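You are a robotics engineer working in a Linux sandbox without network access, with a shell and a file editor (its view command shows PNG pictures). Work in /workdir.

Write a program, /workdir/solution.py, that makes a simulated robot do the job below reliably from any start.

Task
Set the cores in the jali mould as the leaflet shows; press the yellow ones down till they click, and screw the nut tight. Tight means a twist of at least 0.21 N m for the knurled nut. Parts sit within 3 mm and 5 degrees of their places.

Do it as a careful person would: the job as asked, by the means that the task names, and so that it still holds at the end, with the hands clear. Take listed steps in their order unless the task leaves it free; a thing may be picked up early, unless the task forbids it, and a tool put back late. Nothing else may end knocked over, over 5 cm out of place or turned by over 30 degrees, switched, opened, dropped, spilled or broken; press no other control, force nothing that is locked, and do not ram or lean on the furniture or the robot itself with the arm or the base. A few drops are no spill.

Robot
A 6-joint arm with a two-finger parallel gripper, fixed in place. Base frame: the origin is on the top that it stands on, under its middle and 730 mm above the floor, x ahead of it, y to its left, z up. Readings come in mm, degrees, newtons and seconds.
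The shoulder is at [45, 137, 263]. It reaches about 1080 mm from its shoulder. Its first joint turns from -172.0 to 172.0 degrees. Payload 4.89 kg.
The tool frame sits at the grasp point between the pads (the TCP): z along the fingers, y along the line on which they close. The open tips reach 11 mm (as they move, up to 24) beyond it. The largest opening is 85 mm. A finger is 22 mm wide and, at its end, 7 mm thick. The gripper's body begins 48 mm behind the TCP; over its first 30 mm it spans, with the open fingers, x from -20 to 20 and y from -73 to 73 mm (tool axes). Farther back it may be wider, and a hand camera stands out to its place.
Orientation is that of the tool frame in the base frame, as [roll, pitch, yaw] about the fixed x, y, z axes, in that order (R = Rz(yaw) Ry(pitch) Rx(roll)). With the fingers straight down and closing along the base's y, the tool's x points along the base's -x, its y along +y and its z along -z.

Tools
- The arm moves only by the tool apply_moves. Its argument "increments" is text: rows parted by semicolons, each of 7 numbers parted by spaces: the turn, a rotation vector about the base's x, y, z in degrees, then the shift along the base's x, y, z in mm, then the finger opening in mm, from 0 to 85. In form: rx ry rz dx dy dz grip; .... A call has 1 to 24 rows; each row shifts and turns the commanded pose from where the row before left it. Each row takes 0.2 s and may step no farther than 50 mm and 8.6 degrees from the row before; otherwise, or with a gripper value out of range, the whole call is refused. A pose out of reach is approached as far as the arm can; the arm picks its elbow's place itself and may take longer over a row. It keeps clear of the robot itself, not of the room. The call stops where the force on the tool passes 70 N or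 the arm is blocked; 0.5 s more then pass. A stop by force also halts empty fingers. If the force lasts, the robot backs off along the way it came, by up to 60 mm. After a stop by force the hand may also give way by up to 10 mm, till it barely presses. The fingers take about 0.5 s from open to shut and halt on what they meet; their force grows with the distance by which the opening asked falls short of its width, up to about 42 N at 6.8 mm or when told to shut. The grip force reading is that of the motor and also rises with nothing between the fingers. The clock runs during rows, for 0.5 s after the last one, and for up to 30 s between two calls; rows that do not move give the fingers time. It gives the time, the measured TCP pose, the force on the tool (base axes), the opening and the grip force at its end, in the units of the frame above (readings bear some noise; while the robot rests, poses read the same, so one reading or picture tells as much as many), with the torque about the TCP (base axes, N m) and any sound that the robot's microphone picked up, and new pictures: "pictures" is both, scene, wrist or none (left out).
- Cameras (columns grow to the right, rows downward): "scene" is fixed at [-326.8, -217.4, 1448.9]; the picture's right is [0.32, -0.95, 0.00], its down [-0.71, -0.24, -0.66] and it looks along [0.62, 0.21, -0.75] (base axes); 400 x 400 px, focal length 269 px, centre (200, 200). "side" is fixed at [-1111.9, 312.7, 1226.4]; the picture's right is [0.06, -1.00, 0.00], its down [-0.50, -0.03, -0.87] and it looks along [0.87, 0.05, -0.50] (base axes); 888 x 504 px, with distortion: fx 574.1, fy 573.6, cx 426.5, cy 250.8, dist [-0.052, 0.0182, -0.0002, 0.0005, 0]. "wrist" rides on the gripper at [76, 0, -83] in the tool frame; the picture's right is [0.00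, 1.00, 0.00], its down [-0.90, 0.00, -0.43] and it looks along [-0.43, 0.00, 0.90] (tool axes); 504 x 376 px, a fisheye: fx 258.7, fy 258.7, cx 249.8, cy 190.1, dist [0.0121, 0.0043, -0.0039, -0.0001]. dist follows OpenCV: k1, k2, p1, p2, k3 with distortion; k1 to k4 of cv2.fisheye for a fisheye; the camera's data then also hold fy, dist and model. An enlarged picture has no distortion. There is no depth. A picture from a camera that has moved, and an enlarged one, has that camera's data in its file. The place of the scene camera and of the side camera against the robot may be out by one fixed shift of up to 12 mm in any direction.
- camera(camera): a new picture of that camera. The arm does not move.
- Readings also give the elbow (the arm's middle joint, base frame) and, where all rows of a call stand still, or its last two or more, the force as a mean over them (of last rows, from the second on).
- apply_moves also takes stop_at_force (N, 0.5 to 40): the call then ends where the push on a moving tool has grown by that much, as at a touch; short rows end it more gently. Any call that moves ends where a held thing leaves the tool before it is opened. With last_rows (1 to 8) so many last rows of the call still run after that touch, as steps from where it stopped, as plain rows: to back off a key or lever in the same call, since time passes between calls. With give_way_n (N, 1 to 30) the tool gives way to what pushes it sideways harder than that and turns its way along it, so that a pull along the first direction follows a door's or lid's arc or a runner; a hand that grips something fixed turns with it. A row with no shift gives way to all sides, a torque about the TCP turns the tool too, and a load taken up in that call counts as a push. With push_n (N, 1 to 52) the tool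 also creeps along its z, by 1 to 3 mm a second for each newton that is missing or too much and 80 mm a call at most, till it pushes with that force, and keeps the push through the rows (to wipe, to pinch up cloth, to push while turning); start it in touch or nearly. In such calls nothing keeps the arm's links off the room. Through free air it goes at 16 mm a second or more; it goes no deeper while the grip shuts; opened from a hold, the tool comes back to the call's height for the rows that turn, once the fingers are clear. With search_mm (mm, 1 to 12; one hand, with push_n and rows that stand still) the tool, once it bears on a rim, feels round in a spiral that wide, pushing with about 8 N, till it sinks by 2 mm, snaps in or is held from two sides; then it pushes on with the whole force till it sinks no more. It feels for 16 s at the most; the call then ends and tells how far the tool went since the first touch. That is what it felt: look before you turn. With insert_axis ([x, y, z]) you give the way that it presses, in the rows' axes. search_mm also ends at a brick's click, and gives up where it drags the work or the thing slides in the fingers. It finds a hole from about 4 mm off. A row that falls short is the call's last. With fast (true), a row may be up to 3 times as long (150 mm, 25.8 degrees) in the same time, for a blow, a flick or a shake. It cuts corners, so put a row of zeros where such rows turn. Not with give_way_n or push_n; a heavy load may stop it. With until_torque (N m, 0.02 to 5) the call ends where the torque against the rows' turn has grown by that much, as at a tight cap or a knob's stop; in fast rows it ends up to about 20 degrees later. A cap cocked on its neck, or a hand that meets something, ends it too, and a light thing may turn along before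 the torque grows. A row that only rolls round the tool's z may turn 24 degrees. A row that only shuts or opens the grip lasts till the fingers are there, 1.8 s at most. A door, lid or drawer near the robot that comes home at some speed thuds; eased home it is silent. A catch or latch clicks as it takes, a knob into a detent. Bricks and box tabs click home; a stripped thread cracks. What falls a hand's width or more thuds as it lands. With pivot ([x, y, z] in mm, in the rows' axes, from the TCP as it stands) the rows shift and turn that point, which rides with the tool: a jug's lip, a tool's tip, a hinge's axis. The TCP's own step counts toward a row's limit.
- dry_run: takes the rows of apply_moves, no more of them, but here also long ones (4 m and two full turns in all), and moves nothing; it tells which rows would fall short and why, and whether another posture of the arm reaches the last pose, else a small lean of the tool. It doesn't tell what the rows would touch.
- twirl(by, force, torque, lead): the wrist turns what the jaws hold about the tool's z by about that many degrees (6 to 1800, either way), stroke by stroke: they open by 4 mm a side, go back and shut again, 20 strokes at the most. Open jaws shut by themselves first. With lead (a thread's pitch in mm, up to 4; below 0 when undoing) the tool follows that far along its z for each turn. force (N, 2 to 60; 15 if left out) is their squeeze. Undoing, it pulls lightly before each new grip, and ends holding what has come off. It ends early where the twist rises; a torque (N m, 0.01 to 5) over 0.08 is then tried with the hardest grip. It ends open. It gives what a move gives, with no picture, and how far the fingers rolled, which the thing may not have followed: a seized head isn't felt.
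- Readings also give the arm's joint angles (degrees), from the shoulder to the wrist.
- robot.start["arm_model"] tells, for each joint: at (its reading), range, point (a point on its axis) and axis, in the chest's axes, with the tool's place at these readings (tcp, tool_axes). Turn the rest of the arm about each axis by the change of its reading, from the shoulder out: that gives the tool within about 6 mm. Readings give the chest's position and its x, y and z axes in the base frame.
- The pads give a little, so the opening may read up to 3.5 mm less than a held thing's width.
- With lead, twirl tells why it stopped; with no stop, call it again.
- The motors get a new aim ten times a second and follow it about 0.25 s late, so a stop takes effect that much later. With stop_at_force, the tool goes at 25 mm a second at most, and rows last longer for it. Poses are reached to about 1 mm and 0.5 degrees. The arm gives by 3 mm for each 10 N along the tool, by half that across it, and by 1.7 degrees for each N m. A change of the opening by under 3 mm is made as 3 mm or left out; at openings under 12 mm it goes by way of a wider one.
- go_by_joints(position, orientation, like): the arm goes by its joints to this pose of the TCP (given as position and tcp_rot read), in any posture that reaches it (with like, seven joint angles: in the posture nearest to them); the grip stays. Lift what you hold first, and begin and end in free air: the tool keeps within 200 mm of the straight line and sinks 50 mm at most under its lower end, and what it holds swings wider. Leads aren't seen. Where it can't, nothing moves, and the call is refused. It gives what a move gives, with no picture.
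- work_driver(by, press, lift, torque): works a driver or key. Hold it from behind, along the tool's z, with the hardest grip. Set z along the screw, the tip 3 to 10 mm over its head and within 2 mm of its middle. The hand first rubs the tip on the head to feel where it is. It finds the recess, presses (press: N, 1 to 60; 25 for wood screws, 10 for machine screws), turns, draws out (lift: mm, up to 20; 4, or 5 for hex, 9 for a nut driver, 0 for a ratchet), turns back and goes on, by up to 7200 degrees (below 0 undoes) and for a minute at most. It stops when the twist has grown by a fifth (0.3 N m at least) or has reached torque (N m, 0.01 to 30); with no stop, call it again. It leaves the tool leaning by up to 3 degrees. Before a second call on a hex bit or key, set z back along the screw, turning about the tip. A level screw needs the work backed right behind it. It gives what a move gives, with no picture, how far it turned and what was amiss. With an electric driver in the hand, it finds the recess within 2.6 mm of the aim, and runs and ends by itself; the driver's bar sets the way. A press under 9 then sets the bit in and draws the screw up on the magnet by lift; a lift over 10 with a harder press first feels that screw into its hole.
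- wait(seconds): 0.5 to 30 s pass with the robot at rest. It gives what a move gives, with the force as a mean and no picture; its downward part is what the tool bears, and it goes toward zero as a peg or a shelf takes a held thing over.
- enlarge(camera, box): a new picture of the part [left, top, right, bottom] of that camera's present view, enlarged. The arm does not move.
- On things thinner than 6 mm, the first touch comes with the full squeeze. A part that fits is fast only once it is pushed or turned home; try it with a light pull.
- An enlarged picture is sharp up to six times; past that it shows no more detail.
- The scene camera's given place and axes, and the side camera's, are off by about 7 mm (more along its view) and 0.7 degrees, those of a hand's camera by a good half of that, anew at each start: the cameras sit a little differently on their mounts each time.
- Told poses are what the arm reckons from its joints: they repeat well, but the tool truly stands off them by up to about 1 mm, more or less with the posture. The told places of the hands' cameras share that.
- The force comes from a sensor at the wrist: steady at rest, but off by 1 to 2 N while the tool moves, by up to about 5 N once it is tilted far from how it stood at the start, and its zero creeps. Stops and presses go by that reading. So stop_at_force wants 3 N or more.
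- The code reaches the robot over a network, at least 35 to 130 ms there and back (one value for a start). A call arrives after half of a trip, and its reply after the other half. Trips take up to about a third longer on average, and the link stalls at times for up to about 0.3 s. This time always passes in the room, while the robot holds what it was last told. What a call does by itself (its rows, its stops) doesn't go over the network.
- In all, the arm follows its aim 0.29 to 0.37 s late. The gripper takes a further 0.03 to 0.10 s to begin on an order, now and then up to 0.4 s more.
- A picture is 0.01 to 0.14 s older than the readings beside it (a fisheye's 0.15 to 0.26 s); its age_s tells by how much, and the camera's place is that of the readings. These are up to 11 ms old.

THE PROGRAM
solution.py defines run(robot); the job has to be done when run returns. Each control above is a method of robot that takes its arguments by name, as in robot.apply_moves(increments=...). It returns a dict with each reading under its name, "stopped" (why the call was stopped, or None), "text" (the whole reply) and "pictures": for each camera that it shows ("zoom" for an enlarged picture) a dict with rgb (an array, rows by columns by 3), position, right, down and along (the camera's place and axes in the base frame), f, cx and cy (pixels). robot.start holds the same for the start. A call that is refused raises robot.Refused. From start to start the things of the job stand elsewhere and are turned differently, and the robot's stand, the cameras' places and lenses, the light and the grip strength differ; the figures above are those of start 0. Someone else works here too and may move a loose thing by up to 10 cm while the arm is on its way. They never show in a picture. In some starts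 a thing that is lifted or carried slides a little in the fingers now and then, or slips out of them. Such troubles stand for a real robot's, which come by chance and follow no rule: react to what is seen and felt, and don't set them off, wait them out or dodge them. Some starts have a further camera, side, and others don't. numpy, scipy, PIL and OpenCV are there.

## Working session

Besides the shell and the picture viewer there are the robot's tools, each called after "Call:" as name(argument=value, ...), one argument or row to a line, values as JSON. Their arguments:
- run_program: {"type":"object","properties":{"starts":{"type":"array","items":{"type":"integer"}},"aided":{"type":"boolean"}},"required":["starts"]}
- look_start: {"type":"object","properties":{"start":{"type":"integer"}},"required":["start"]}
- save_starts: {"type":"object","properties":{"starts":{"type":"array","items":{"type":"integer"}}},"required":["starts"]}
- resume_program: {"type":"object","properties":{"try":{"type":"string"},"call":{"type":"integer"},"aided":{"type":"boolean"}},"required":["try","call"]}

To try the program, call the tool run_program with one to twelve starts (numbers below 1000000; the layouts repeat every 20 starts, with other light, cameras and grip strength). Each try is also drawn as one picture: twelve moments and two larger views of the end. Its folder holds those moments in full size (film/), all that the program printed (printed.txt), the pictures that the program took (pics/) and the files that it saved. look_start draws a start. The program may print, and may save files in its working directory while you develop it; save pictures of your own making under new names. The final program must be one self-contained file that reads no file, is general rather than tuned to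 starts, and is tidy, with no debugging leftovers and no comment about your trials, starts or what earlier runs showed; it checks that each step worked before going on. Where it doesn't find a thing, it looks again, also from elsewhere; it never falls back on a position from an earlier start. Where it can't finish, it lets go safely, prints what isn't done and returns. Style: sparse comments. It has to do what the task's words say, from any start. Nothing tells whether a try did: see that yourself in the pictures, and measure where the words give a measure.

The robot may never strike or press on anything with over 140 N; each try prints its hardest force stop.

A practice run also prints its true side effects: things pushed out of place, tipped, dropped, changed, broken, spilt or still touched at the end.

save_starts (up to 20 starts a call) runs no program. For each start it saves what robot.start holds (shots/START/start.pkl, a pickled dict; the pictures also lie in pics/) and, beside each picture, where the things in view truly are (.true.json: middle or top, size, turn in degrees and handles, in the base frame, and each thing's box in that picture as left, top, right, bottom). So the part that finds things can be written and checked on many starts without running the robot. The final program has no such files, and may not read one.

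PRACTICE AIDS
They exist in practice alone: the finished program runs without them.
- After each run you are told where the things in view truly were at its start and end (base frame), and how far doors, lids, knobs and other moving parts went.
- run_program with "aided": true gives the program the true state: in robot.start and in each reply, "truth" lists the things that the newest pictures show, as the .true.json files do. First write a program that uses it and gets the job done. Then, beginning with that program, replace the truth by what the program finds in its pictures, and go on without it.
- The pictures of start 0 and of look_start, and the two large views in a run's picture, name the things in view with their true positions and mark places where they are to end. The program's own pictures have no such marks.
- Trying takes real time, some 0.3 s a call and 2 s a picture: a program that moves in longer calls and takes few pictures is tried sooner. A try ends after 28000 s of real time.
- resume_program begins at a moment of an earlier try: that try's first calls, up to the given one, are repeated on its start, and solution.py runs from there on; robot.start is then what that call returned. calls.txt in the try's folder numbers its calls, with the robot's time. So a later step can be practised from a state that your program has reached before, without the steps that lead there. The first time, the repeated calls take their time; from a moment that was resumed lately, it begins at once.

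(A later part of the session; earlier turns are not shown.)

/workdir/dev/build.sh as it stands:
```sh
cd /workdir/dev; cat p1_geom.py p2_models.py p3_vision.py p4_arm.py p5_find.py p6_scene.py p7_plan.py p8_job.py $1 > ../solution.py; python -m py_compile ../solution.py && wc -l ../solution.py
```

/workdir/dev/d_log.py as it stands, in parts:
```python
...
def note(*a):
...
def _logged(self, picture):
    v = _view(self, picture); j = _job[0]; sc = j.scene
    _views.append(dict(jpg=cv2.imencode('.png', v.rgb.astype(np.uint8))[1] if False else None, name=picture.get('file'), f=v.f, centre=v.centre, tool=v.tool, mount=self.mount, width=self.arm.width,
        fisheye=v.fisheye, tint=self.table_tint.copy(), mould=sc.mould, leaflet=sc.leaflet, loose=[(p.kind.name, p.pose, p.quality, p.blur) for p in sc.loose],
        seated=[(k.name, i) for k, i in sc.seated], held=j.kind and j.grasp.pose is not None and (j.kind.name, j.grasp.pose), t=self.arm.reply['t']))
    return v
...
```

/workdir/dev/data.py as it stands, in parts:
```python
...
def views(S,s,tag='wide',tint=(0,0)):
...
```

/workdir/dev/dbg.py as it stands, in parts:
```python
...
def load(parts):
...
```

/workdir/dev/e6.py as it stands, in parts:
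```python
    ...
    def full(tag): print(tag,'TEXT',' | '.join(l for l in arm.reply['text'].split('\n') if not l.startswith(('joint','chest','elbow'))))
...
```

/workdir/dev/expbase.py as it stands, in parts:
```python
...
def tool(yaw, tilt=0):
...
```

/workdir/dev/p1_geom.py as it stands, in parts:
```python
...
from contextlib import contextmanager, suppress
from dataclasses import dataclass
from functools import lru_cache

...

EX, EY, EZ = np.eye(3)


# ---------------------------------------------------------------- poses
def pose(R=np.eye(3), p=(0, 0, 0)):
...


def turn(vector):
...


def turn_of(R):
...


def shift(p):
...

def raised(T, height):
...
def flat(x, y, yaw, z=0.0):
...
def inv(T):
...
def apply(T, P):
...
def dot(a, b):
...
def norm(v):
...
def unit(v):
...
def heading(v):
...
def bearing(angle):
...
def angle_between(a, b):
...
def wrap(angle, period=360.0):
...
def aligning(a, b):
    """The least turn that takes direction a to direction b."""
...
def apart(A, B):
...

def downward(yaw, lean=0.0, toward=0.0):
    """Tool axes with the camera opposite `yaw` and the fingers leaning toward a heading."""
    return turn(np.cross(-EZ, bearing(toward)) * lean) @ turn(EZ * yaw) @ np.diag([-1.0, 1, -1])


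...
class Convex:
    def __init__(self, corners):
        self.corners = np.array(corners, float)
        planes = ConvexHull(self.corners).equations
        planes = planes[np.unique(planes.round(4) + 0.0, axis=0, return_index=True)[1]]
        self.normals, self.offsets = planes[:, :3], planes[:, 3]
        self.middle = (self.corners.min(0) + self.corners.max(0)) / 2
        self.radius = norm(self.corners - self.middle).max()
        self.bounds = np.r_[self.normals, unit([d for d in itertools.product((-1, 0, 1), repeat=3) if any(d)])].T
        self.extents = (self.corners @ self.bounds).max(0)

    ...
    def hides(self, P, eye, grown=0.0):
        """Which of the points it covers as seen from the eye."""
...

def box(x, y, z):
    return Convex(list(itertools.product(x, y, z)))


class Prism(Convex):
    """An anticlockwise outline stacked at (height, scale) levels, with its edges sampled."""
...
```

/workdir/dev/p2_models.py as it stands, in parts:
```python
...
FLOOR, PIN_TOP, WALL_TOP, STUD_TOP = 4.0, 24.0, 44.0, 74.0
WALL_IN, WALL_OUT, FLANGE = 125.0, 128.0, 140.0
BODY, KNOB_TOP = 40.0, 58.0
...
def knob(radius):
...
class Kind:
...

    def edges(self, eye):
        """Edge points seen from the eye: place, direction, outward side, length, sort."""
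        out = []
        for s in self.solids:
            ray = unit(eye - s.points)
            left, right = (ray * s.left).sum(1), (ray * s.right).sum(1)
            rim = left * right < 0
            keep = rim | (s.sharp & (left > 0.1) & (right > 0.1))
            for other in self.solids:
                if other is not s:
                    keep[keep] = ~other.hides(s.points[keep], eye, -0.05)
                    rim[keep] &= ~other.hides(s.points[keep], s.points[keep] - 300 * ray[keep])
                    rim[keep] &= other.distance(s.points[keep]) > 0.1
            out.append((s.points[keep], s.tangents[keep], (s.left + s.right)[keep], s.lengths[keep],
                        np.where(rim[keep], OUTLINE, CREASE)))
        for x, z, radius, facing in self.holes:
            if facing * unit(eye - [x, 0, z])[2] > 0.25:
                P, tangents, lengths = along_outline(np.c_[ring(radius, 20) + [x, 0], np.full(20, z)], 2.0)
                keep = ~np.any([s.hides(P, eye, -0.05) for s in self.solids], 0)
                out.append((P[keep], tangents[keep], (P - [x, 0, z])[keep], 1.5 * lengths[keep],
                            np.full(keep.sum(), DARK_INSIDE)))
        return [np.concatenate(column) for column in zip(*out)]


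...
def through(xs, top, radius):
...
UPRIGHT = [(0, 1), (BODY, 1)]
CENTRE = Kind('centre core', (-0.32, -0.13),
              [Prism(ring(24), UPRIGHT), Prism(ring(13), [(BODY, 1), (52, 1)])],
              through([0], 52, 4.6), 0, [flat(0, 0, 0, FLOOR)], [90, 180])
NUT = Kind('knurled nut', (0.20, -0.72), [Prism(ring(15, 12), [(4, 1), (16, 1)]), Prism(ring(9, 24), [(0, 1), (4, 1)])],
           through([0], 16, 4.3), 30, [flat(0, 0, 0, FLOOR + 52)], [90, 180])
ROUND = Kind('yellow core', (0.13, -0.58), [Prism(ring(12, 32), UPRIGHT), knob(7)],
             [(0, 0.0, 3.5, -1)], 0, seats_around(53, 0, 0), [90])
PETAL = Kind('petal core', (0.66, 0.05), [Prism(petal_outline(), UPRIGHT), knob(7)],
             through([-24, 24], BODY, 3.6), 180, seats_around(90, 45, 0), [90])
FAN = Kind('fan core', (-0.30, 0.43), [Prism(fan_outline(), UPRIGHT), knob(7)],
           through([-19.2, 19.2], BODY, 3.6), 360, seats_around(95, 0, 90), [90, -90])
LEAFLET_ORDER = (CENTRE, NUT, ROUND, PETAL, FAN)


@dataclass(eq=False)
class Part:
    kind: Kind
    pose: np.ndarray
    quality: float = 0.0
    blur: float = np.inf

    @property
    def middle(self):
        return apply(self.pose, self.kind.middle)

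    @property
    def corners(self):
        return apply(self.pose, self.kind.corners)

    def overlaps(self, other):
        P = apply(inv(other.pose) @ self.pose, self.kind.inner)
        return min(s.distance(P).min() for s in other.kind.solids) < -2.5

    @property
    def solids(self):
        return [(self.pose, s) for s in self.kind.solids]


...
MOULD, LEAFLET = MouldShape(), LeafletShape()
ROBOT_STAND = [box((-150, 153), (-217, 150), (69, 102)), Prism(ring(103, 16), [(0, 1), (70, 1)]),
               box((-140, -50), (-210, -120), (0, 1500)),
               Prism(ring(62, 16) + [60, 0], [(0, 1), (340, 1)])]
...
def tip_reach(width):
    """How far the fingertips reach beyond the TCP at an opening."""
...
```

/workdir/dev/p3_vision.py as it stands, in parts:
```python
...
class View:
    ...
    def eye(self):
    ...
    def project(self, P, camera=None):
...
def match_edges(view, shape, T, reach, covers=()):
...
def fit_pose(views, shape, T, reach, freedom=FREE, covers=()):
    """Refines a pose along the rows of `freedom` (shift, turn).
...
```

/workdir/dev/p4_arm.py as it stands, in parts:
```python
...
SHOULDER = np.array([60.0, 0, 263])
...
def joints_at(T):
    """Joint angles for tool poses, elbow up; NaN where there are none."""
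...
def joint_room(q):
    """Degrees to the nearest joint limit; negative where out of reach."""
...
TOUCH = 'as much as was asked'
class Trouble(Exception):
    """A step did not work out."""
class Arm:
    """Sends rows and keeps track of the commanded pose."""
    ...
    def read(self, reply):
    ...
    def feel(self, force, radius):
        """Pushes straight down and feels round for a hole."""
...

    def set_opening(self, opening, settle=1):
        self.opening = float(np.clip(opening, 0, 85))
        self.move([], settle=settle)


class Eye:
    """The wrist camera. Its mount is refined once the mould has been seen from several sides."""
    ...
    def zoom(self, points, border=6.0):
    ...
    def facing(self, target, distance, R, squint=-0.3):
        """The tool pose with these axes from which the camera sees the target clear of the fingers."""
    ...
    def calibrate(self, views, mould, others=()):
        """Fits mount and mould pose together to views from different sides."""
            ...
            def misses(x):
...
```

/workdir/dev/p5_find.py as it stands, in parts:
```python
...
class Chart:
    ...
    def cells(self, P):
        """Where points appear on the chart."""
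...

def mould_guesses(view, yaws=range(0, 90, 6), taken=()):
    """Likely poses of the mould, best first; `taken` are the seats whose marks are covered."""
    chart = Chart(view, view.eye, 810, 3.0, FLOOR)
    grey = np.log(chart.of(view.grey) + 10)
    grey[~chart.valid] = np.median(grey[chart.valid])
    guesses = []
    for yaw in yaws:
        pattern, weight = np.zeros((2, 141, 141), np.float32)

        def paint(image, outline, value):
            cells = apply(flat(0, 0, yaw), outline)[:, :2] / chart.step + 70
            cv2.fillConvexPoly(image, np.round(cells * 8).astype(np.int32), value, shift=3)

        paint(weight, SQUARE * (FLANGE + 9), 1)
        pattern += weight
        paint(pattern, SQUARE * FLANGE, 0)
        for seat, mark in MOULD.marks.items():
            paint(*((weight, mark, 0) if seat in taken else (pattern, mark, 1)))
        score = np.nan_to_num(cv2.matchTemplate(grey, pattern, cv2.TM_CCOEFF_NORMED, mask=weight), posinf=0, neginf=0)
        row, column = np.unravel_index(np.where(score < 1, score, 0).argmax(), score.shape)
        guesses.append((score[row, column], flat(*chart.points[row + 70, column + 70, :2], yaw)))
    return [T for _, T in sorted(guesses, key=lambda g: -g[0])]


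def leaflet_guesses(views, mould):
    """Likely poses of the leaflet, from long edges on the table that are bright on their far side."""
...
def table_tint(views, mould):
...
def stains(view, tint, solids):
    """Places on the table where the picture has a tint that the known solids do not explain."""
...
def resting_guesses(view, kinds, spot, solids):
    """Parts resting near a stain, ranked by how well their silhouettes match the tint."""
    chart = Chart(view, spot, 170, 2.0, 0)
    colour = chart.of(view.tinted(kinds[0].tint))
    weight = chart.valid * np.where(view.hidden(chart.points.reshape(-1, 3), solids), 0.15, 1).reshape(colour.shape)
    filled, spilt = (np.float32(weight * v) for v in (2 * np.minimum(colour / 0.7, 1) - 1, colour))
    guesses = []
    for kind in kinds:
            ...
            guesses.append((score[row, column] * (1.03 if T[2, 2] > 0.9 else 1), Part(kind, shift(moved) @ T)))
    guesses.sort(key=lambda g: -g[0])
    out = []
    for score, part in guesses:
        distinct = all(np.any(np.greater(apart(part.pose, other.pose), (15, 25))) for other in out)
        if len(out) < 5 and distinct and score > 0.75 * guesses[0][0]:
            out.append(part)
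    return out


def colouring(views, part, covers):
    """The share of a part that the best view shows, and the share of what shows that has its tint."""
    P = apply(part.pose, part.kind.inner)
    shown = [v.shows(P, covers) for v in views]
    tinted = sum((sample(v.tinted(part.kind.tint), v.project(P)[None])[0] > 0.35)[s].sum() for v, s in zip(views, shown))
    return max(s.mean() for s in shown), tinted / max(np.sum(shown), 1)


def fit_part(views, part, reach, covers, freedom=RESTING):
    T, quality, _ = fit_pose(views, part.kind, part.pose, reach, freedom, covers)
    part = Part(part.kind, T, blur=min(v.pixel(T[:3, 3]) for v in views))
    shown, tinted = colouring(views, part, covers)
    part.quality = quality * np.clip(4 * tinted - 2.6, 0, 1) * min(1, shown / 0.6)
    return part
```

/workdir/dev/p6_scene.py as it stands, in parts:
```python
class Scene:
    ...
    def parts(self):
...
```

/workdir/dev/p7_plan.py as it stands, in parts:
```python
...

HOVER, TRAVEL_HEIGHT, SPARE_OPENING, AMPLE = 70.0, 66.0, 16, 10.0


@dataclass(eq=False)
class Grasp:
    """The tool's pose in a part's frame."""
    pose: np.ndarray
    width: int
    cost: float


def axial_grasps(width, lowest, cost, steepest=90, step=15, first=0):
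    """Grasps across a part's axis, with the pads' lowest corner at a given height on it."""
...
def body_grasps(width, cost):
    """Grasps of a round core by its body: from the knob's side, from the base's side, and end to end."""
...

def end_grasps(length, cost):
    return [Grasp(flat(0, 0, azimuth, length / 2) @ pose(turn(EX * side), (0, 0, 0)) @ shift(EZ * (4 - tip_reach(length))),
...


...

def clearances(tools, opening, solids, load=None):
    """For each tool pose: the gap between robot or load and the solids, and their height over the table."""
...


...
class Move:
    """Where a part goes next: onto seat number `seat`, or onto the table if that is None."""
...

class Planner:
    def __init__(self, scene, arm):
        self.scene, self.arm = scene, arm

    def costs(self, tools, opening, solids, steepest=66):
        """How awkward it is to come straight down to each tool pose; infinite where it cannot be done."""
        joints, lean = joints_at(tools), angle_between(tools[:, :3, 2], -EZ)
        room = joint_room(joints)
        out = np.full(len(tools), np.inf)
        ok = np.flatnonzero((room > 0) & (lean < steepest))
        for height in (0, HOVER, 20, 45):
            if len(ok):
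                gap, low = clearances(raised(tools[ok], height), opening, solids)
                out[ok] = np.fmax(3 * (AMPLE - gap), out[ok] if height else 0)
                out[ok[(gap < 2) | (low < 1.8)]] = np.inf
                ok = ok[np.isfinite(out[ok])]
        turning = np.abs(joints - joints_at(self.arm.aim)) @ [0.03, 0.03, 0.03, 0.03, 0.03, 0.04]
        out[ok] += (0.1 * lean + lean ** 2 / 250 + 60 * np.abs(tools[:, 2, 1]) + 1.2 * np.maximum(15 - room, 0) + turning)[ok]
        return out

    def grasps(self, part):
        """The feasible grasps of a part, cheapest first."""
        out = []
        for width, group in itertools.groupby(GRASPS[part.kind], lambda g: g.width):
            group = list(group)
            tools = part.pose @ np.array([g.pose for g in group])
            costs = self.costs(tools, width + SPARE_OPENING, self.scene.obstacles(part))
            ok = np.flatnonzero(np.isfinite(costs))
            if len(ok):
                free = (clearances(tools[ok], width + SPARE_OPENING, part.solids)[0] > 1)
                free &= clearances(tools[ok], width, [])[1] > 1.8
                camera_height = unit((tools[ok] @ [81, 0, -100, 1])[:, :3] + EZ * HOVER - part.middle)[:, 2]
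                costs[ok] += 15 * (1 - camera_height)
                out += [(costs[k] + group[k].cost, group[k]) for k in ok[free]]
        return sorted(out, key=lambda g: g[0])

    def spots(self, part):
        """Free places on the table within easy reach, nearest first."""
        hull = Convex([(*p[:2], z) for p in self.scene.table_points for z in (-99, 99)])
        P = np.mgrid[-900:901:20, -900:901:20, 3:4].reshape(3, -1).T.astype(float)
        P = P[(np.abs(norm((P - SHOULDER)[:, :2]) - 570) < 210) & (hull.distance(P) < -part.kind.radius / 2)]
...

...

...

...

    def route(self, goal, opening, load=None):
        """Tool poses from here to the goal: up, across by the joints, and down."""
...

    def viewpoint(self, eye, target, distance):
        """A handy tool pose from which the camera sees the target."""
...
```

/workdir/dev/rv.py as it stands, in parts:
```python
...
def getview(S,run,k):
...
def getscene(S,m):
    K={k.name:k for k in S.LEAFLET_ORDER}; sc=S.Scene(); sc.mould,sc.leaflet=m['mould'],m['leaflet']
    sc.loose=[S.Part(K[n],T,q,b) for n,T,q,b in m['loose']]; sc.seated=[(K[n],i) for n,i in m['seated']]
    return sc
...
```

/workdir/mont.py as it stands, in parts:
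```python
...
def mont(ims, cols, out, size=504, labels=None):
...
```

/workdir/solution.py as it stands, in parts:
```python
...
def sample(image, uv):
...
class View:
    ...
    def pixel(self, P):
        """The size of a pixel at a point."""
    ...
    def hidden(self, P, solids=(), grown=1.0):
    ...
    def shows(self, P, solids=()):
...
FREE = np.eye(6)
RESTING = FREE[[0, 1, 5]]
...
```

View /workdir/m.png

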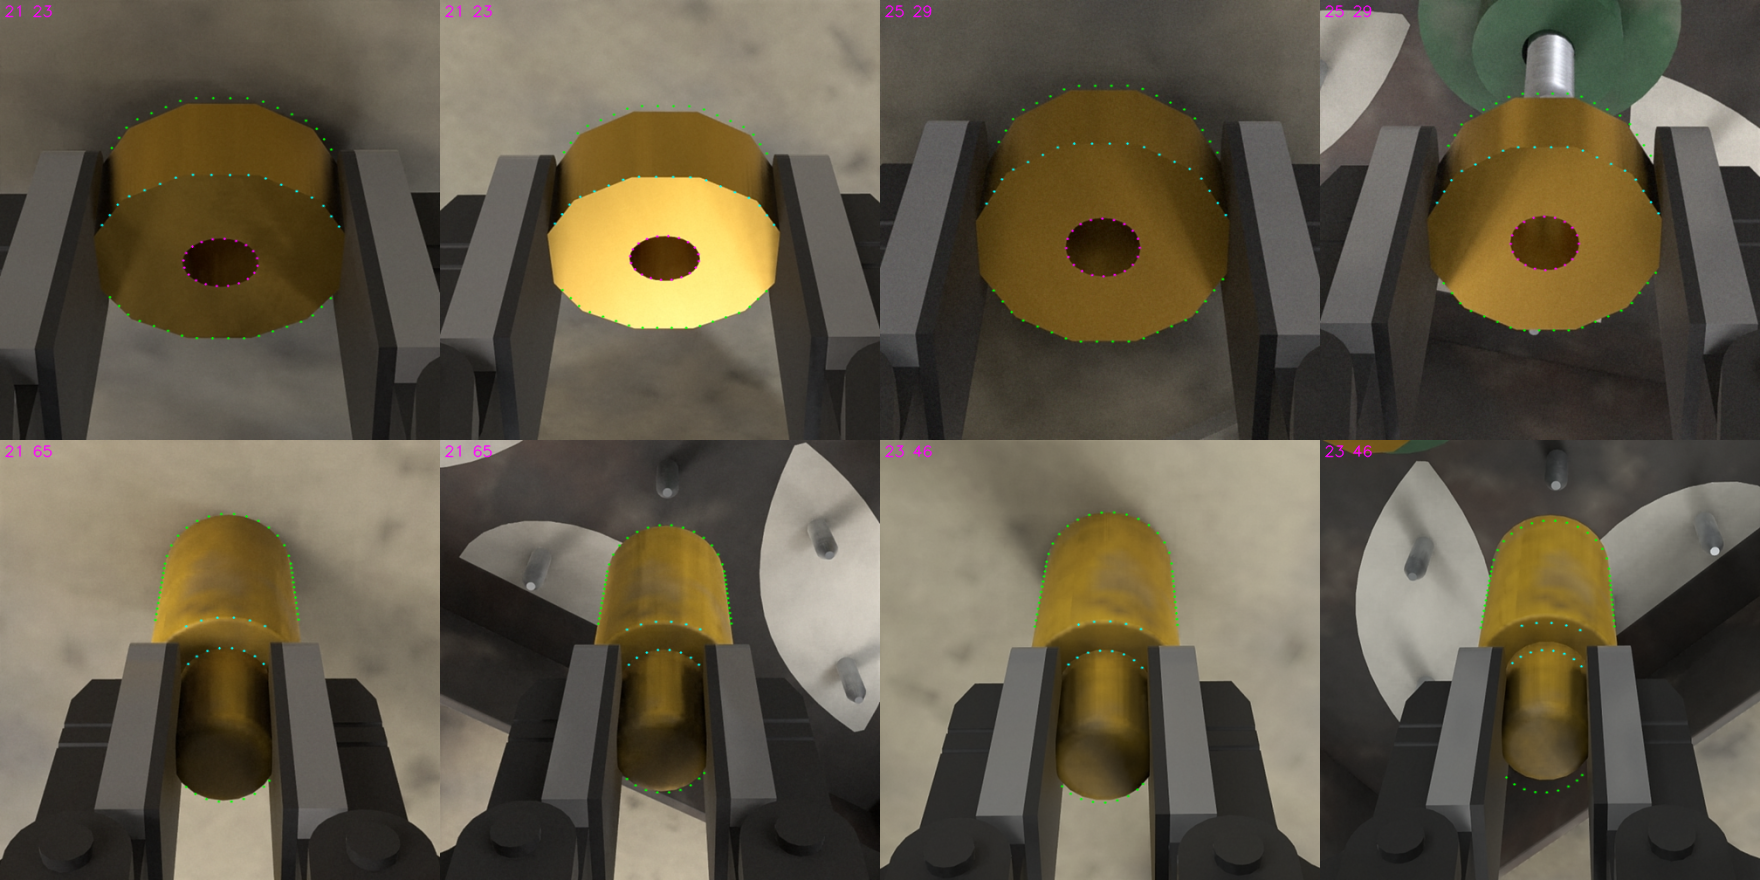

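```bash
cd /workdir/dev; cat > t22.py <<'E'
from rv import *
import re
from scipy.optimize import minimize
S=load(['p1_geom','p2_models','p3_vision','p4_arm','p5_find','p6_scene'])
K={k.name:k for k in S.LEAFLET_ORDER}
data={n:[] for n in K}
for s in range(20,26):
    run=f'017_start{s}'
    for l in open(f'/workdir/runs/{run}/notes.txt'):
        t=l.split()
        if len(t)>2 and t[2]=='low':
            k=int(t[1][1:])-1; v,m=getview(S,run,k); v0,_=getview(S,run,k-1)
            n,T,q,b=min(m['loose'],key=lambda p:S.norm(p[1][:2,3]-v.tool[:2,3]))
            if len(data[n])<8 or n=='yellow core' and len(data[n])<16: data[n].append((v0,v,T))
P,R,ring=S.Prism,S.Kind,S.ring
def nut(r,z0,top,hole): return R('n',S.NUT.tint,[P(ring(r,12),[(z0,1),(top,1)]),P(ring(9,24),[(0,1),(z0,1)])],S.through([0],top,hole),30,[],[])
def yel(r,body,kr,top): return R('y',S.ROUND.tint,[P(ring(r,32),[(0,1),(body,1)]),P(ring(kr,24),[(body,1),(top-1.5,1),(top-.4,.93),(top,.8)])],[(0,0.,3.5,-1)],0,[],[])
def cen(r,body,kr,top,hole): return R('c',S.CENTRE.tint,[P(ring(r),[(0,1),(body,1)]),P(ring(kr),[(body,1),(top,1)])],S.through([0],top,hole),0,[],[])
def cost(kind,D):
    c=0;w=0
    for v0,v,T in D:
      for u in (v0,v):
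        T2,q,_=S.fit_pose([u],kind,T,1.5,S.RESTING); m=S.match_edges(u,kind,T2,1.0); e=m.misses(T2); c+=(m.weights*np.minimum(e**2,.6**2)).sum(); w+=m.weights.sum()
    return np.sqrt(c/w)
for name,f,x0 in [('knurled nut',nut,[15,4,16,4.3]),('yellow core',yel,[12,40,7,58]),('centre core',cen,[24,40,13,52,4.6])]:
    D=data[name]; x=np.array(x0,float); print(name,len(D),cost(f(*x),D))
    for i in range(len(x)):
        ds=np.array([-1,-.5,-.2,0,.2,.5,1]); cs=[cost(f(*(x+d*np.eye(len(x))[i])),D) for d in ds]
        print('  ',x[i],np.round(cs,3).tolist(),flush=True); x[i]+=ds[np.argmin(cs)]
E
time python t22.py
```

```text
knurled nut 8 0.19022354263325084
   15.0 [0.445, 0.361, 0.213, 0.19, 0.277, 0.401, 0.447]
   4.0 [0.243, 0.232, 0.209, 0.19, 0.165, 0.126, 0.095]
   16.0 [0.279, 0.175, 0.115, 0.095, 0.106, 0.169, 0.254]
   4.3 [0.215, 0.259, 0.149, 0.095, 0.106, 0.219, 0.304]
yellow core 16 0.19479527227434426
   12.0 [0.372, 0.328, 0.217, 0.195, 0.264, 0.366, 0.357]
   40.0 [0.237, 0.222, 0.2, 0.195, 0.198, 0.223, 0.231]
   7.0 [0.277, 0.307, 0.214, 0.195, 0.241, 0.322, 0.281]
   58.0 [0.227, 0.198, 0.187, 0.195, 0.207, 0.228, 0.23]
centre core 8 0.14047377941752728
   24.0 [0.398, 0.379, 0.189, 0.14, 0.22, 0.388, 0.357]
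   40.0 [0.286, 0.195, 0.146, 0.14, 0.153, 0.206, 0.295]
   13.0 [0.235, 0.306, 0.18, 0.14, 0.187, 0.306, 0.236]
   52.0 [0.26, 0.21, 0.153, 0.14, 0.16, 0.214, 0.258]
   4.6 [0.203, 0.219, 0.153, 0.14, 0.172, 0.248, 0.171]
real	0m42.819s
user	0m42.203s
sys	0m0.617s
```

```bash
cd /workdir/dev; python - <<'E'
s=open('t22.py').read()
s=s[:s.index('for name,f,x0')]
s+='''
D=data['yellow core']; ims=[]
for v0,v,T in D[:8]:
    T2,q,_=S.fit_pose([v],S.ROUND,T,1.5,S.RESTING); m=S.match_edges(v,S.ROUND,T2,1.0); e=m.misses(T2)
    im=v.rgb.astype(np.uint8).copy(); uv=v.project(S.apply(T2,m.points))
    for p,n,ee,w in zip(uv,m.normals,e,m.weights):
        if w>0.2: cv2.line(im,tuple(int(a) for a in p),tuple(int(a) for a in p-n*ee/m.pixel*8),(255,0,255) if ee>0 else (0,0,255),2)
    ims.append(im)
mont(ims,4,'/workdir/m.png',440)
'''
open('t23.py','w').write(s)
E
python t23.py
```

```text
(no output)
```

View /workdir/m.png

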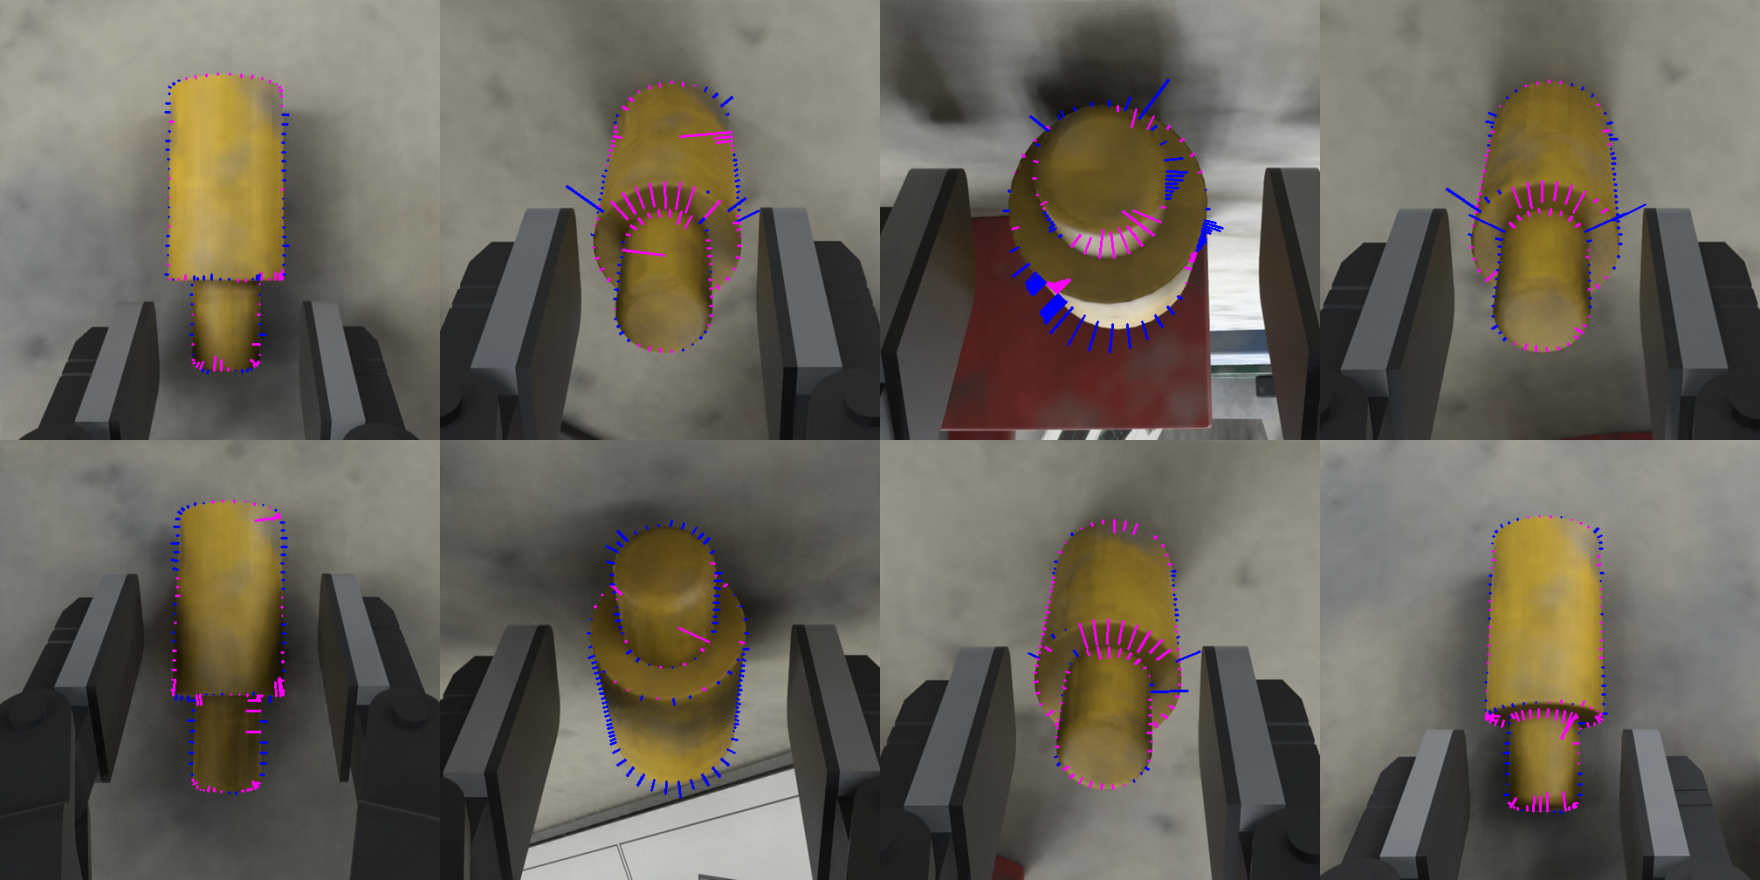

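```bash
cd /workdir/dev; python - <<'E'
s=open('p2_models.py').read()
s=s.replace("[(4, 1), (16, 1)]), Prism(ring(9, 24), [(0, 1), (4, 1)])","[(5, 1), (16, 1)]), Prism(ring(9, 24), [(0, 1), (5, 1)])")
s=s.replace("[Prism(ring(12, 32), UPRIGHT), knob(7)]","[Prism(ring(12, 32), [(0, 1), (BODY - 0.6, 1), (BODY, 0.95)]), knob(7)]")
open('p2_models.py','w').write(s)
E
cat > t24.py <<'E'
from rv import *
import re
S=load(['p1_geom','p2_models','p3_vision','p4_arm','p5_find','p6_scene'])
K={k.name:k for k in S.LEAFLET_ORDER}
for key,pat in (('examined',r'\] ([\d.]+)\)'),('low',r'low ([\d.]+)'),('shut',r'shut ([\d.]+)'),('seated',r'(?:core|nut) ([\d.]+)')):
    q=sorted(float(re.search(pat,l).group(1)) for s in range(20,25) for l in open(f'/workdir/runs/017_start{s}/notes.txt') if f' {key} ' in l and 'None' not in l)
    print(key,len(q),q[:12],np.median(q))
for s in (20,21,23):
    run=f'017_start{s}'; V=pickle.load(open(f'/workdir/runs/{run}/views.pkl','rb')); out=[];out2=[]
    for k,m in enumerate(V):
        if m['fisheye'] is not None and m['held'] and S.norm((m['tool']-m['mould'])[:2,3])<120:
            v,_=getview(S,run,k); sc=getscene(S,m); held=S.Part(K[m['held'][0]],v.tool@S.inv(m['held'][1]))
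            cov=[x for p in sc.parts()+[held] for x in p.solids]
            T,q,seen=S.fit_pose([v],S.MOULD,sc.mould,3,S.RESTING,cov)
            T2,q2,_=S.fit_pose([v],S.MOULD,S.shift([12,7,0])@sc.mould,3,S.RESTING,cov)
            out.append('%.2f/%d/%.1f/%.1f(%.2f)'%(q,seen,*S.apart(T,sc.mould),q2))
    print(s,' '.join(out))
print()
for s in (20,21,23,25):
    run=f'017_start{s}'
    for l in open(f'/workdir/runs/{run}/notes.txt'):
        t=l.split()
        if len(t)>2 and t[2]=='grip':
            k=int(t[1][1:])-1; w,m=getview(S,run,k); kind=K[m['held'][0]]; part=S.Part(kind,w.tool@S.inv(m['held'][1])); x,y,z=w.tool[:3,:3].T
            spin=[0,0,0,*part.pose[:3,2]*bool(kind.period)]
            fs=[S.fit_part([w],part,r,(),np.array(f,float)) for r,f in ((.5,[[0]*6]),(4,[[0,0,1,0,0,0],spin]),(4,[[*x,0,0,0],[*y,0,0,0],[*z,0,0,0],[0,0,0,*y],spin]))]
            if fs[0].quality<max(f.quality for f in fs)-0.04 or fs[0].quality<.8: print(s,k,kind.name[:3],int(S.angle_between(z,-S.EZ)),[round(f.quality,2) for f in fs],round((fs[1].middle-part.middle)[2],1),w.tool[:3,:3].T@(fs[2].middle-part.middle),S.turn_of(S.inv(part.pose)@fs[2].pose))
E
python t24.py 2>&1 | sed 's/np.float64//g'
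```

```text
examined 121 [0.77, 0.78, 0.81, 0.83, 0.83, 0.83, 0.84, 0.85, 0.89, 0.89, 0.89, 0.89] 0.95
low 111 [0.65, 0.69, 0.69, 0.75, 0.76, 0.77, 0.79, 0.8, 0.8, 0.81, 0.81, 0.81] 0.93
shut 111 [0.46, 0.64, 0.7, 0.75, 0.76, 0.76, 0.76, 0.79, 0.79, 0.8, 0.81, 0.81] 0.93
seated 70 [0.59, 0.88, 0.89, 0.9, 0.91, 0.92, 0.92, 0.93, 0.93, 0.93, 0.94, 0.94] 0.97
20 0.98/1265/0.2/0.0(0.11) 0.95/1321/0.2/0.0(0.07) 0.93/1198/0.6/0.0(0.09) 0.96/1428/0.5/0.0(0.06) 0.98/1183/0.9/0.0(0.06) 0.94/1378/0.6/0.0(0.06) 0.96/1142/0.4/0.0(0.06) 0.95/1049/0.3/0.0(0.08) 0.95/1061/0.1/0.0(0.16) 0.98/908/1.0/0.0(0.07) 1.00/468/0.7/0.0(0.10) 0.95/365/0.8/0.0(0.06) 0.83/240/0.5/0.1(0.09) 0.80/272/0.7/0.2(0.11) 0.82/221/0.8/0.3(0.06)
21 0.96/1229/0.2/0.0(0.06) 0.97/1305/0.2/0.0(0.09) 0.96/1327/0.4/0.0(0.08) 0.94/1367/1.0/0.0(0.07) 0.93/1203/0.8/0.0(0.08) 0.98/1096/1.4/0.0(0.07) 0.93/1033/1.4/0.0(0.07) 0.91/990/0.7/0.0(0.08) 0.96/846/0.4/0.1(0.08) 0.99/467/0.9/0.0(0.15) 0.85/363/0.6/0.0(0.16) 0.90/380/0.8/0.0(0.08) 0.71/334/0.6/0.1(0.08) 0.88/243/1.1/0.0(0.11)
23 0.95/1364/0.4/0.0(0.08) 0.97/1322/0.3/0.0(0.07) 0.94/1465/0.9/0.0(0.21) 0.95/1198/1.2/0.0(0.07) 0.93/1216/0.1/0.0(0.06) 0.98/1374/1.0/0.0(0.98) 0.98/828/1.0/0.0(0.17) 0.85/753/1.0/0.0(0.06) 0.89/844/0.7/0.1(0.09) 0.94/719/1.0/0.1(0.10) 0.90/408/1.0/0.1(0.06) 0.83/404/1.3/0.2(0.11) 0.92/241/0.8/0.1(0.08) 0.85/216/0.7/0.3(0.18)

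20 49 yel 45 [(0.81), (0.81), (0.95)] 0.0 [ 0.46 -0.   -1.1 ] [ 0.44 -0.    0.01]
20 67 yel 60 [(0.82), (0.8), (0.91)] 0.1 [ 0.37  0.08 -0.8 ] [ 0.18 -0.    0.  ]
20 104 pet 0 [(0.1), (0.38), (0.87)] -2.4 [-2.96 -0.39  3.86] [-6.83  0.06  0.23]
20 111 pet 0 [(0.2), (0.89), (0.9)] -5.8 [-0.08  0.03  5.83] [-0.32  0.13 -4.51]
20 133 fan 0 [(0.16), (0.96), (0.96)] -5.1 [-0.24 -0.04  5.35] [ 0.13 -0.07 -1.83]
21 25 knu 13 [(0.67), (0.67), (1.0)] -0.0 [ 2.4  -0.04 -3.07] [-1.63 -0.47  0.67]
21 27 knu 13 [(0.67), (0.67), (1.0)] -0.0 [ 2.4  -0.04 -3.06] [-1.63 -0.47  0.67]
21 55 yel 44 [(0.77), (0.76), (0.92)] 0.5 [-0.66  0.08  1.4 ] [ 0.41  0.   -0.  ]
21 72 yel 59 [(0.78), (0.76), (0.97)] -0.1 [-0.32  0.11  1.07] [-0.23  0.    0.  ]
21 78 yel 0 [(0.83), (0.87), (0.97)] -0.2 [-0.25 -0.05  0.98] [ 0.19 -0.2   0.  ]
21 85 yel 0 [(0.93), (0.94), (0.98)] -0.0 [-0.12  0.    0.33] [ 0.37 -0.    0.  ]
21 91 yel 60 [(0.78), (0.81), (0.99)] 0.0 [-0.12  0.1   0.74] [-0.26 -0.    0.  ]
21 97 yel 0 [(0.86), (0.89), (0.91)] -0.0 [-0.28 -0.1   0.72] [-0.03  0.02 -0.  ]
21 104 pet 0 [(0.84), (0.95), (0.93)] -0.9 [-0.18  0.08  1.07] [-0.09 -0.17  0.66]
21 122 pet 0 [(0.67), (0.78), (0.96)] 0.1 [-0.52 -0.17  0.85] [0.38 0.1  0.75]
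21 136 fan 1 [(0.86), (0.85), (0.93)] -0.2 [-0.26  0.14  0.8 ] [ 0.19 -0.11 -0.28]
21 143 fan 0 [(0.93), (0.94), (0.99)] -0.1 [-0.17 -0.19  0.7 ] [-0.05 -0.03  0.44]
21 150 fan 0 [(0.94), (0.94), (1.0)] -0.1 [-0.1   0.16  0.6 ] [-0.04  0.02 -0.44]
21 157 fan 0 [(0.9), (0.91), (0.98)] 0.0 [-0.38 -0.31  1.35] [0.18 0.11 0.71]
23 46 yel 0 [(0.48), (0.98), (1.0)] -2.7 [-0.3   0.03  3.25] [-0.19 -0.13 -0.  ]
23 72 yel 59 [(0.87), (0.77), (0.99)] -0.3 [-0.26 -0.29  0.22] [0.28 0.   0.  ]
23 74 yel 59 [(0.87), (0.77), (0.97)] -0.2 [-0.23 -0.29  0.19] [0.24 0.   0.  ]
23 76 yel 59 [(0.87), (0.83), (0.99)] -0.3 [-0.19 -0.29  0.15] [0.22 0.   0.  ]
23 78 yel 59 [(0.87), (0.84), (0.98)] -0.2 [-0.19 -0.29  0.14] [0.2 0.  0. ]
23 80 yel 59 [(0.88), (0.83), (0.98)] -0.3 [-0.2  -0.28  0.16] [0.2 0.  0. ]
23 93 yel 0 [(0.93), (0.93), (0.98)] 0.0 [-0.02 -0.06  0.19] [ 0.51  0.   -0.  ]
23 95 yel 0 [(0.91), (0.91), (0.97)] 0.0 [-0.06 -0.07  0.24] [ 0.49  0.   -0.  ]
23 97 yel 0 [(0.92), (0.92), (0.96)] 0.0 [-0.07 -0.08  0.26] [ 0.48  0.   -0.  ]
23 116 pet 0 [(0.84), (0.79), (0.9)] -0.3 [-0.29 -0.02  0.12] [0.53 0.53 0.24]
23 130 pet 14 [(0.23), (0.83), (0.85)] -1.2 [-0.76 -0.02  1.74] [-0.51 -0.01 -3.85]
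23 160 pet 0 [(0.89), (0.89), (0.94)] -0.2 [-0.21  0.06  0.44] [ 0.22 -0.06 -0.34]
23 174 fan 0 [(0.92), (0.91), (0.96)] -0.0 [-0.24  0.12  0.48] [-0.22 -0.    0.04]
25 16 cen 30 [(0.67), (0.98), (1.0)] -0.9 [-0.05  0.02  0.51] [0.11 0.03 0.  ]
25 22 cen 0 [(0.69), (0.69), (0.96)] -0.1 [-1.07  0.08  0.82] [-0.24 -0.05  0.  ]
25 44 yel 0 [(0.86), (0.88), (0.99)] 0.0 [-0.72  0.01  1.38] [0.21 0.02 0.  ]
25 51 yel 44 [(0.54), (0.62), (0.88)] 1.2 [-0.58  0.05  1.58] [ 0.2 -0.  -0. ]
25 57 yel 0 [(0.88), (0.98), (0.98)] -0.1 [-0.49 -0.05  0.98] [-0.    0.11 -0.  ]
25 77 yel 59 [(0.88), (0.9), (0.98)] 0.2 [-0.83  0.09  1.3 ] [ 0.74 -0.    0.  ]
25 83 yel 0 [(0.89), (0.9), (0.98)] -0.1 [-0.19  0.02  0.57] [ 0.15 -0.08  0.  ]
```

```bash
cd /workdir/dev; mkdir -p old && cp p*.py old/ && python - <<'E'
s=open('p1_geom.py').read()
s=s.replace("from dataclasses import dataclass\n","from dataclasses import dataclass, replace\n").replace("from scipy.optimize","from scipy import ndimage\nfrom scipy.optimize")
s=s.replace('''def downward(yaw''','''def within(A, B, distance, angle):
    return bool(np.all(np.less(apart(A, B), (distance, angle))))


def downward(yaw''')
s=s.replace('''EX, EY, EZ = np.eye(3)
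''','''EX, EY, EZ = np.eye(3)
NEIGHBOURS = np.array(list(itertools.product((0, -1, 1), repeat=3)))
''').replace("unit([d for d in itertools.product((-1, 0, 1), repeat=3) if any(d)])","unit(NEIGHBOURS[1:])")
open('p1_geom.py','w').write(s)

s=open('p2_models.py').read()
s=s.replace('''class Part:
    kind: Kind
    pose: np.ndarray
    quality: float = 0.0
    blur: float = np.inf
''','''class Part:
    """A part as seen. One that is `astray` may lie any way; the others rest flat on the table."""
    kind: Kind
    pose: np.ndarray
    astray: bool = False
    quality: float = 0.0
    blur: float = np.inf
''')
s=s.replace('''    def overlaps(self, other):
        P = apply(inv(other.pose) @ self.pose, self.kind.inner)
        return min(s.distance(P).min() for s in other.kind.solids) < -2.5

    @property
    def solids(self):
        return [(self.pose, s) for s in self.kind.solids]
''','''    @property
    def solids(self):
        return [(self.pose, s) for s in self.kind.solids]

    def overlaps(self, solids):
        return distance_to(solids, apply(self.pose, self.kind.inner)).min() < -2.5
''')
s=s.replace('''LEAFLET_ORDER = (CENTRE, NUT, ROUND, PETAL, FAN)
''','''LEAFLET_ORDER = (CENTRE, NUT, ROUND, PETAL, FAN)
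LOOK_ALIKES = ([PETAL], [FAN], [CENTRE], [ROUND, NUT])
''')
s=s.replace('''    def edges(self, eye):
        """Edge points seen''','''    def orientations(self):
        k = np.arange(200) + 0.5
        axes = [bearing(137.5 * n) * np.sqrt(1 - z * z) + EZ * z for n, z in zip(k, 1 - k / 100)]
        return np.array([aligning(EZ, a) @ turn(EZ * spin) for a in axes for spin in range(0, self.period or 1, 15)])

    def edges(self, eye):
        """Edge points seen''')
open('p2_models.py','w').write(s)

s=open('p1_geom.py').read()
s=s.replace('''def box(x, y, z):''','''def distance_to(solids, P):
    return np.min([np.full(len(P), np.inf), *(s.distance(apply(inv(T), P)) for T, s in solids)], 0)


def box(x, y, z):''')
open('p1_geom.py','w').write(s)

s=open('p5_find.py').read()
s=s[:s.index("    guesses.sort(key=lambda g: -g[0])\n    out = []")]+'''    guesses.sort(key=lambda g: -g[0])
    return distinct([part for score, part in guesses if score > 0.75 * guesses[0][0]], 5)


def distinct(parts, most):
    out = []
    for part in parts:
        if len(out) < most and not any(within(part.pose, other.pose, 15, 25) for other in out):
            out.append(part)
    return out


class Hull:
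    """The room that things of a tint take up about a place, carved out by views from several sides."""
    step = 3.0

    def __init__(self, views, tint, place, half, solids, alike):
        side = int(2 * half / self.step)
        self.corner = np.array([place[0] - half, place[1] - half, -self.step])
        grid = self.corner + self.step * np.moveaxis(np.indices((side, side, 48)), 0, -1)
        tinted = np.array([sample(v.tinted(tint), v.project(grid.reshape(side, -1, 3))) > 0.35 for v in views])
        keep = (tinted.sum(0) > 1).reshape(grid.shape[:3]) & (grid[..., 2] > -1)
        P, votes = grid[keep], []
        for view, has_tint in zip(views, tinted):
            explained = view.hidden(P + 300 * unit(P - view.eye), alike)
            vote = np.where(has_tint.reshape(keep.shape)[keep], np.where(explained, 0.5, 1), -1.5)
            votes.append(np.where(view.shows(P, solids), vote, 0.4))
        field = np.full(keep.shape, -1.0)
        field[keep] = np.where(distance_to(solids, P) < -1, -1, np.mean(votes, 0))
        self.field = ndimage.gaussian_filter(field, 0.6)
        self.cells = grid[field > 0.55]
        thickness = ndimage.uniform_filter(np.maximum(field - 0.45, 0), 5)
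        self.core = grid[np.unravel_index(thickness.argmax(), thickness.shape)]

    def at(self, P):
        index = np.clip(((P - self.corner) / self.step + 0.5).astype(int), 0, np.array(self.field.shape) - 1)
        return self.field[index[..., 0], index[..., 1], index[..., 2]]

    def guesses(self, kind):
        """Poses in which a part lies best inside it."""
        if len(self.cells) < 60:
            return []
        place, middle = self.core, kind.inner.mean(0)
        for _ in range(3):
            place = np.vstack([place, self.cells[norm(self.cells - place) < kind.radius]]).mean(0)
        samples = np.vstack([P[np.linspace(0, len(P) - 1, 60).astype(int)] for P in (kind.inner, kind.skin)])
        R = kind.orientations()
        points, places = (samples - middle) @ R.transpose(0, 2, 1), np.tile(place, (len(R), 1))
        for stride in (9, 6, 4, 3, 2):
            scores = np.array([self.at(points + (places + stride * d)[:, None]).mean(1) for d in NEIGHBOURS])
            best = np.argsort(-scores.max(0))[:500]
            R, points, places = R[best], points[best], (places + stride * NEIGHBOURS[scores.argmax(0)])[best]
        good = scores.max(0)[best] > max(0, scores.max() - 0.3)
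        return distinct([Part(kind, pose(r, p - r @ middle), True) for r, p in zip(R[good], places[good])], 12)


def colouring(views, part, covers):
    """The share of a part that the best view shows, and the share of what shows that has its tint."""
    P = apply(part.pose, part.kind.inner)
    shown = [v.shows(P, covers) for v in views]
    tinted = [sample(v.tinted(part.kind.tint), v.project(P)[None])[0] > 0.35 for v in views]
    return np.mean(shown, 1).max(), np.sum(np.logical_and(shown, tinted)) / max(np.sum(shown), 1)


def fit_part(views, part, reach, covers, freedom=None):
    if freedom is None:
        freedom = FREE if part.astray else RESTING
    T, quality, _ = fit_pose(views, part.kind, part.pose, reach, freedom, covers)
    part = Part(part.kind, T, part.astray, blur=min(v.pixel(T[:3, 3]) for v in views))
    shown, tinted = colouring(views, part, covers)
    part.quality = quality * np.clip(4 * tinted - 2.6, 0, 1) * min(1, shown / 0.45)
    return part
'''
open('p5_find.py','w').write(s)
E
cat > p6_scene.py <<'E'


class Scene:
    """What is known of the work place."""

    def __init__(self):
        self.mould = self.leaflet = self.lost_at = None
        self.loose, self.seated, self.table_points = [], {}, []

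    def seat(self, kind, k):
        return Part(kind, self.mould @ kind.seats[k], True)

    def set_mould(self, T):
        self.mould = T
        self.seated = {seat: self.seat(*seat) for seat in self.seated}

    def free_seats(self, kind):
        return [k for k in range(len(kind.seats)) if (kind, k) not in self.seated]

    def due(self):
        return next((kind for kind in LEAFLET_ORDER if self.free_seats(kind)), None)

    def parts(self):
        return [*self.loose, *self.seated.values()]

    def missing(self):
        return [kind for kind in LEAFLET_ORDER if sum(p.kind is kind for p in self.parts()) < len(kind.seats)]

    def in_mould(self, part):
        return np.abs(apply(inv(self.mould) @ part.pose, part.kind.skin)[:, :2]).max(1).min() < WALL_OUT - 1

    def fixtures(self):
        leaflet = [] if self.leaflet is None else [(self.leaflet, LEAFLET.stand)]
        return [(np.eye(4), s) for s in ROBOT_STAND] + leaflet

    def solids(self, *without):
        """What blocks the view."""
        mould = [] if self.mould is None else [(self.mould, s) for s in (*MOULD.walls, MOULD.stud)]
        return self.fixtures() + mould + [s for part in self.parts() if part not in without for s in part.solids]

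    def alike(self, kinds):
        """What may have the tint of these kinds."""
        return self.fixtures() + [s for part in self.parts() if part.kind in kinds for s in part.solids]

    def obstacles(self, *without):
        out = self.solids(*without)
        if self.mould is not None:
            out += [(self.mould, s) for s in (MOULD.plate, *MOULD.pins)]
        if self.leaflet is not None:
            out.append((self.leaflet, LEAFLET.room_wall))
        return out

    @contextmanager
    def without(self, part):
        loose, self.loose = self.loose, [p for p in self.loose if p is not part]
        try:
            yield
        finally:
            self.loose = loose

    def forget(self, part):
        self.loose.remove(part)
        self.lost_at = part.middle

    def in_reach(self, place):
        return norm(place - self.mould[:3, 3]) < 750 and norm(place - SHOULDER) < 1150

    def possible(self, part):
        firm = [*self.fixtures(), *((self.mould, s) for s in MOULD.walls)]
        firm += [s for p in self.seated.values() for s in p.solids]
        return (self.in_reach(part.middle) and part.corners[:, 2].min() > -3 and not part.overlaps(firm)
                and (part.astray or not self.in_mould(part)))

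    def notice(self, views, in_hand=()):
        """Brings the loose parts up to date with wide views. Returns where there are unexplained stains."""
        for part in list(self.loose):
            covers, blur = [*self.solids(part), *in_hand], min(v.pixel(part.middle) for v in views)
            shown, tinted = colouring(views, part, covers)
            if shown > 0.3 and tinted < 0.5 and any(norm(part.middle - v.eye) < 1.9 * v.eye[2] for v in views):
                self.forget(part)
            elif shown > 0.7 and blur < max(part.blur, 1.3) and not part.astray:
                again = fit_part(views, part, 4, covers)
                if again.quality < 0.6:
                    part.quality = again.quality
                elif blur < part.blur or apart(again.pose, part.pose)[0] > 3:
                    part.pose, part.quality, part.blur = again.pose, again.quality, blur
        unexplained = []
        for view, kinds in itertools.product(views, LOOK_ALIKES):
            tried = []
            while len(tried) < 10:
                spots = [p for p in stains(view, kinds[0].tint, [*self.alike(kinds), *in_hand])
                         if self.in_reach(p) and all(norm(p - q) > 12 for q in tried)]
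                if not spots:
                    break
                tried.append(spots[0])
                guesses = resting_guesses(view, kinds, spots[0], [*self.solids(), *in_hand])
                if not self.admit(views, guesses, 0.55, in_hand):
                    unexplained.append((kinds, spots[0] + (view.eye - spots[0]) * 30 / view.eye[2]))
        return unexplained

    def make_out(self, views, place, half, hints):
        """Finds the parts about a place, however they lie, in close views from several sides."""
        for part in [p for p in self.loose if norm((p.middle - place)[:2]) < half]:
            covers = self.solids(part)
            again = fit_part(views, part, 3, covers)
            if colouring(views, part, covers)[0] > 0.6 and (again.quality < 0.65 or apart(again.pose, part.pose)[0] > 2):
                self.forget(part)
                hints = [*hints, again]
        for kinds in LOOK_ALIKES:
            while set(kinds) & set(self.missing()) or any(p.kind in kinds for p in hints):
                hull = Hull(views, kinds[0].tint, place, half, self.solids(), self.alike(kinds))
                guesses = [replace(p, astray=True) for p in hints if p.kind in kinds]
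                hints = [p for p in hints if p.kind not in kinds]
                if not self.admit(views, guesses + [g for kind in kinds for g in hull.guesses(kind)], 0.5):
                    break

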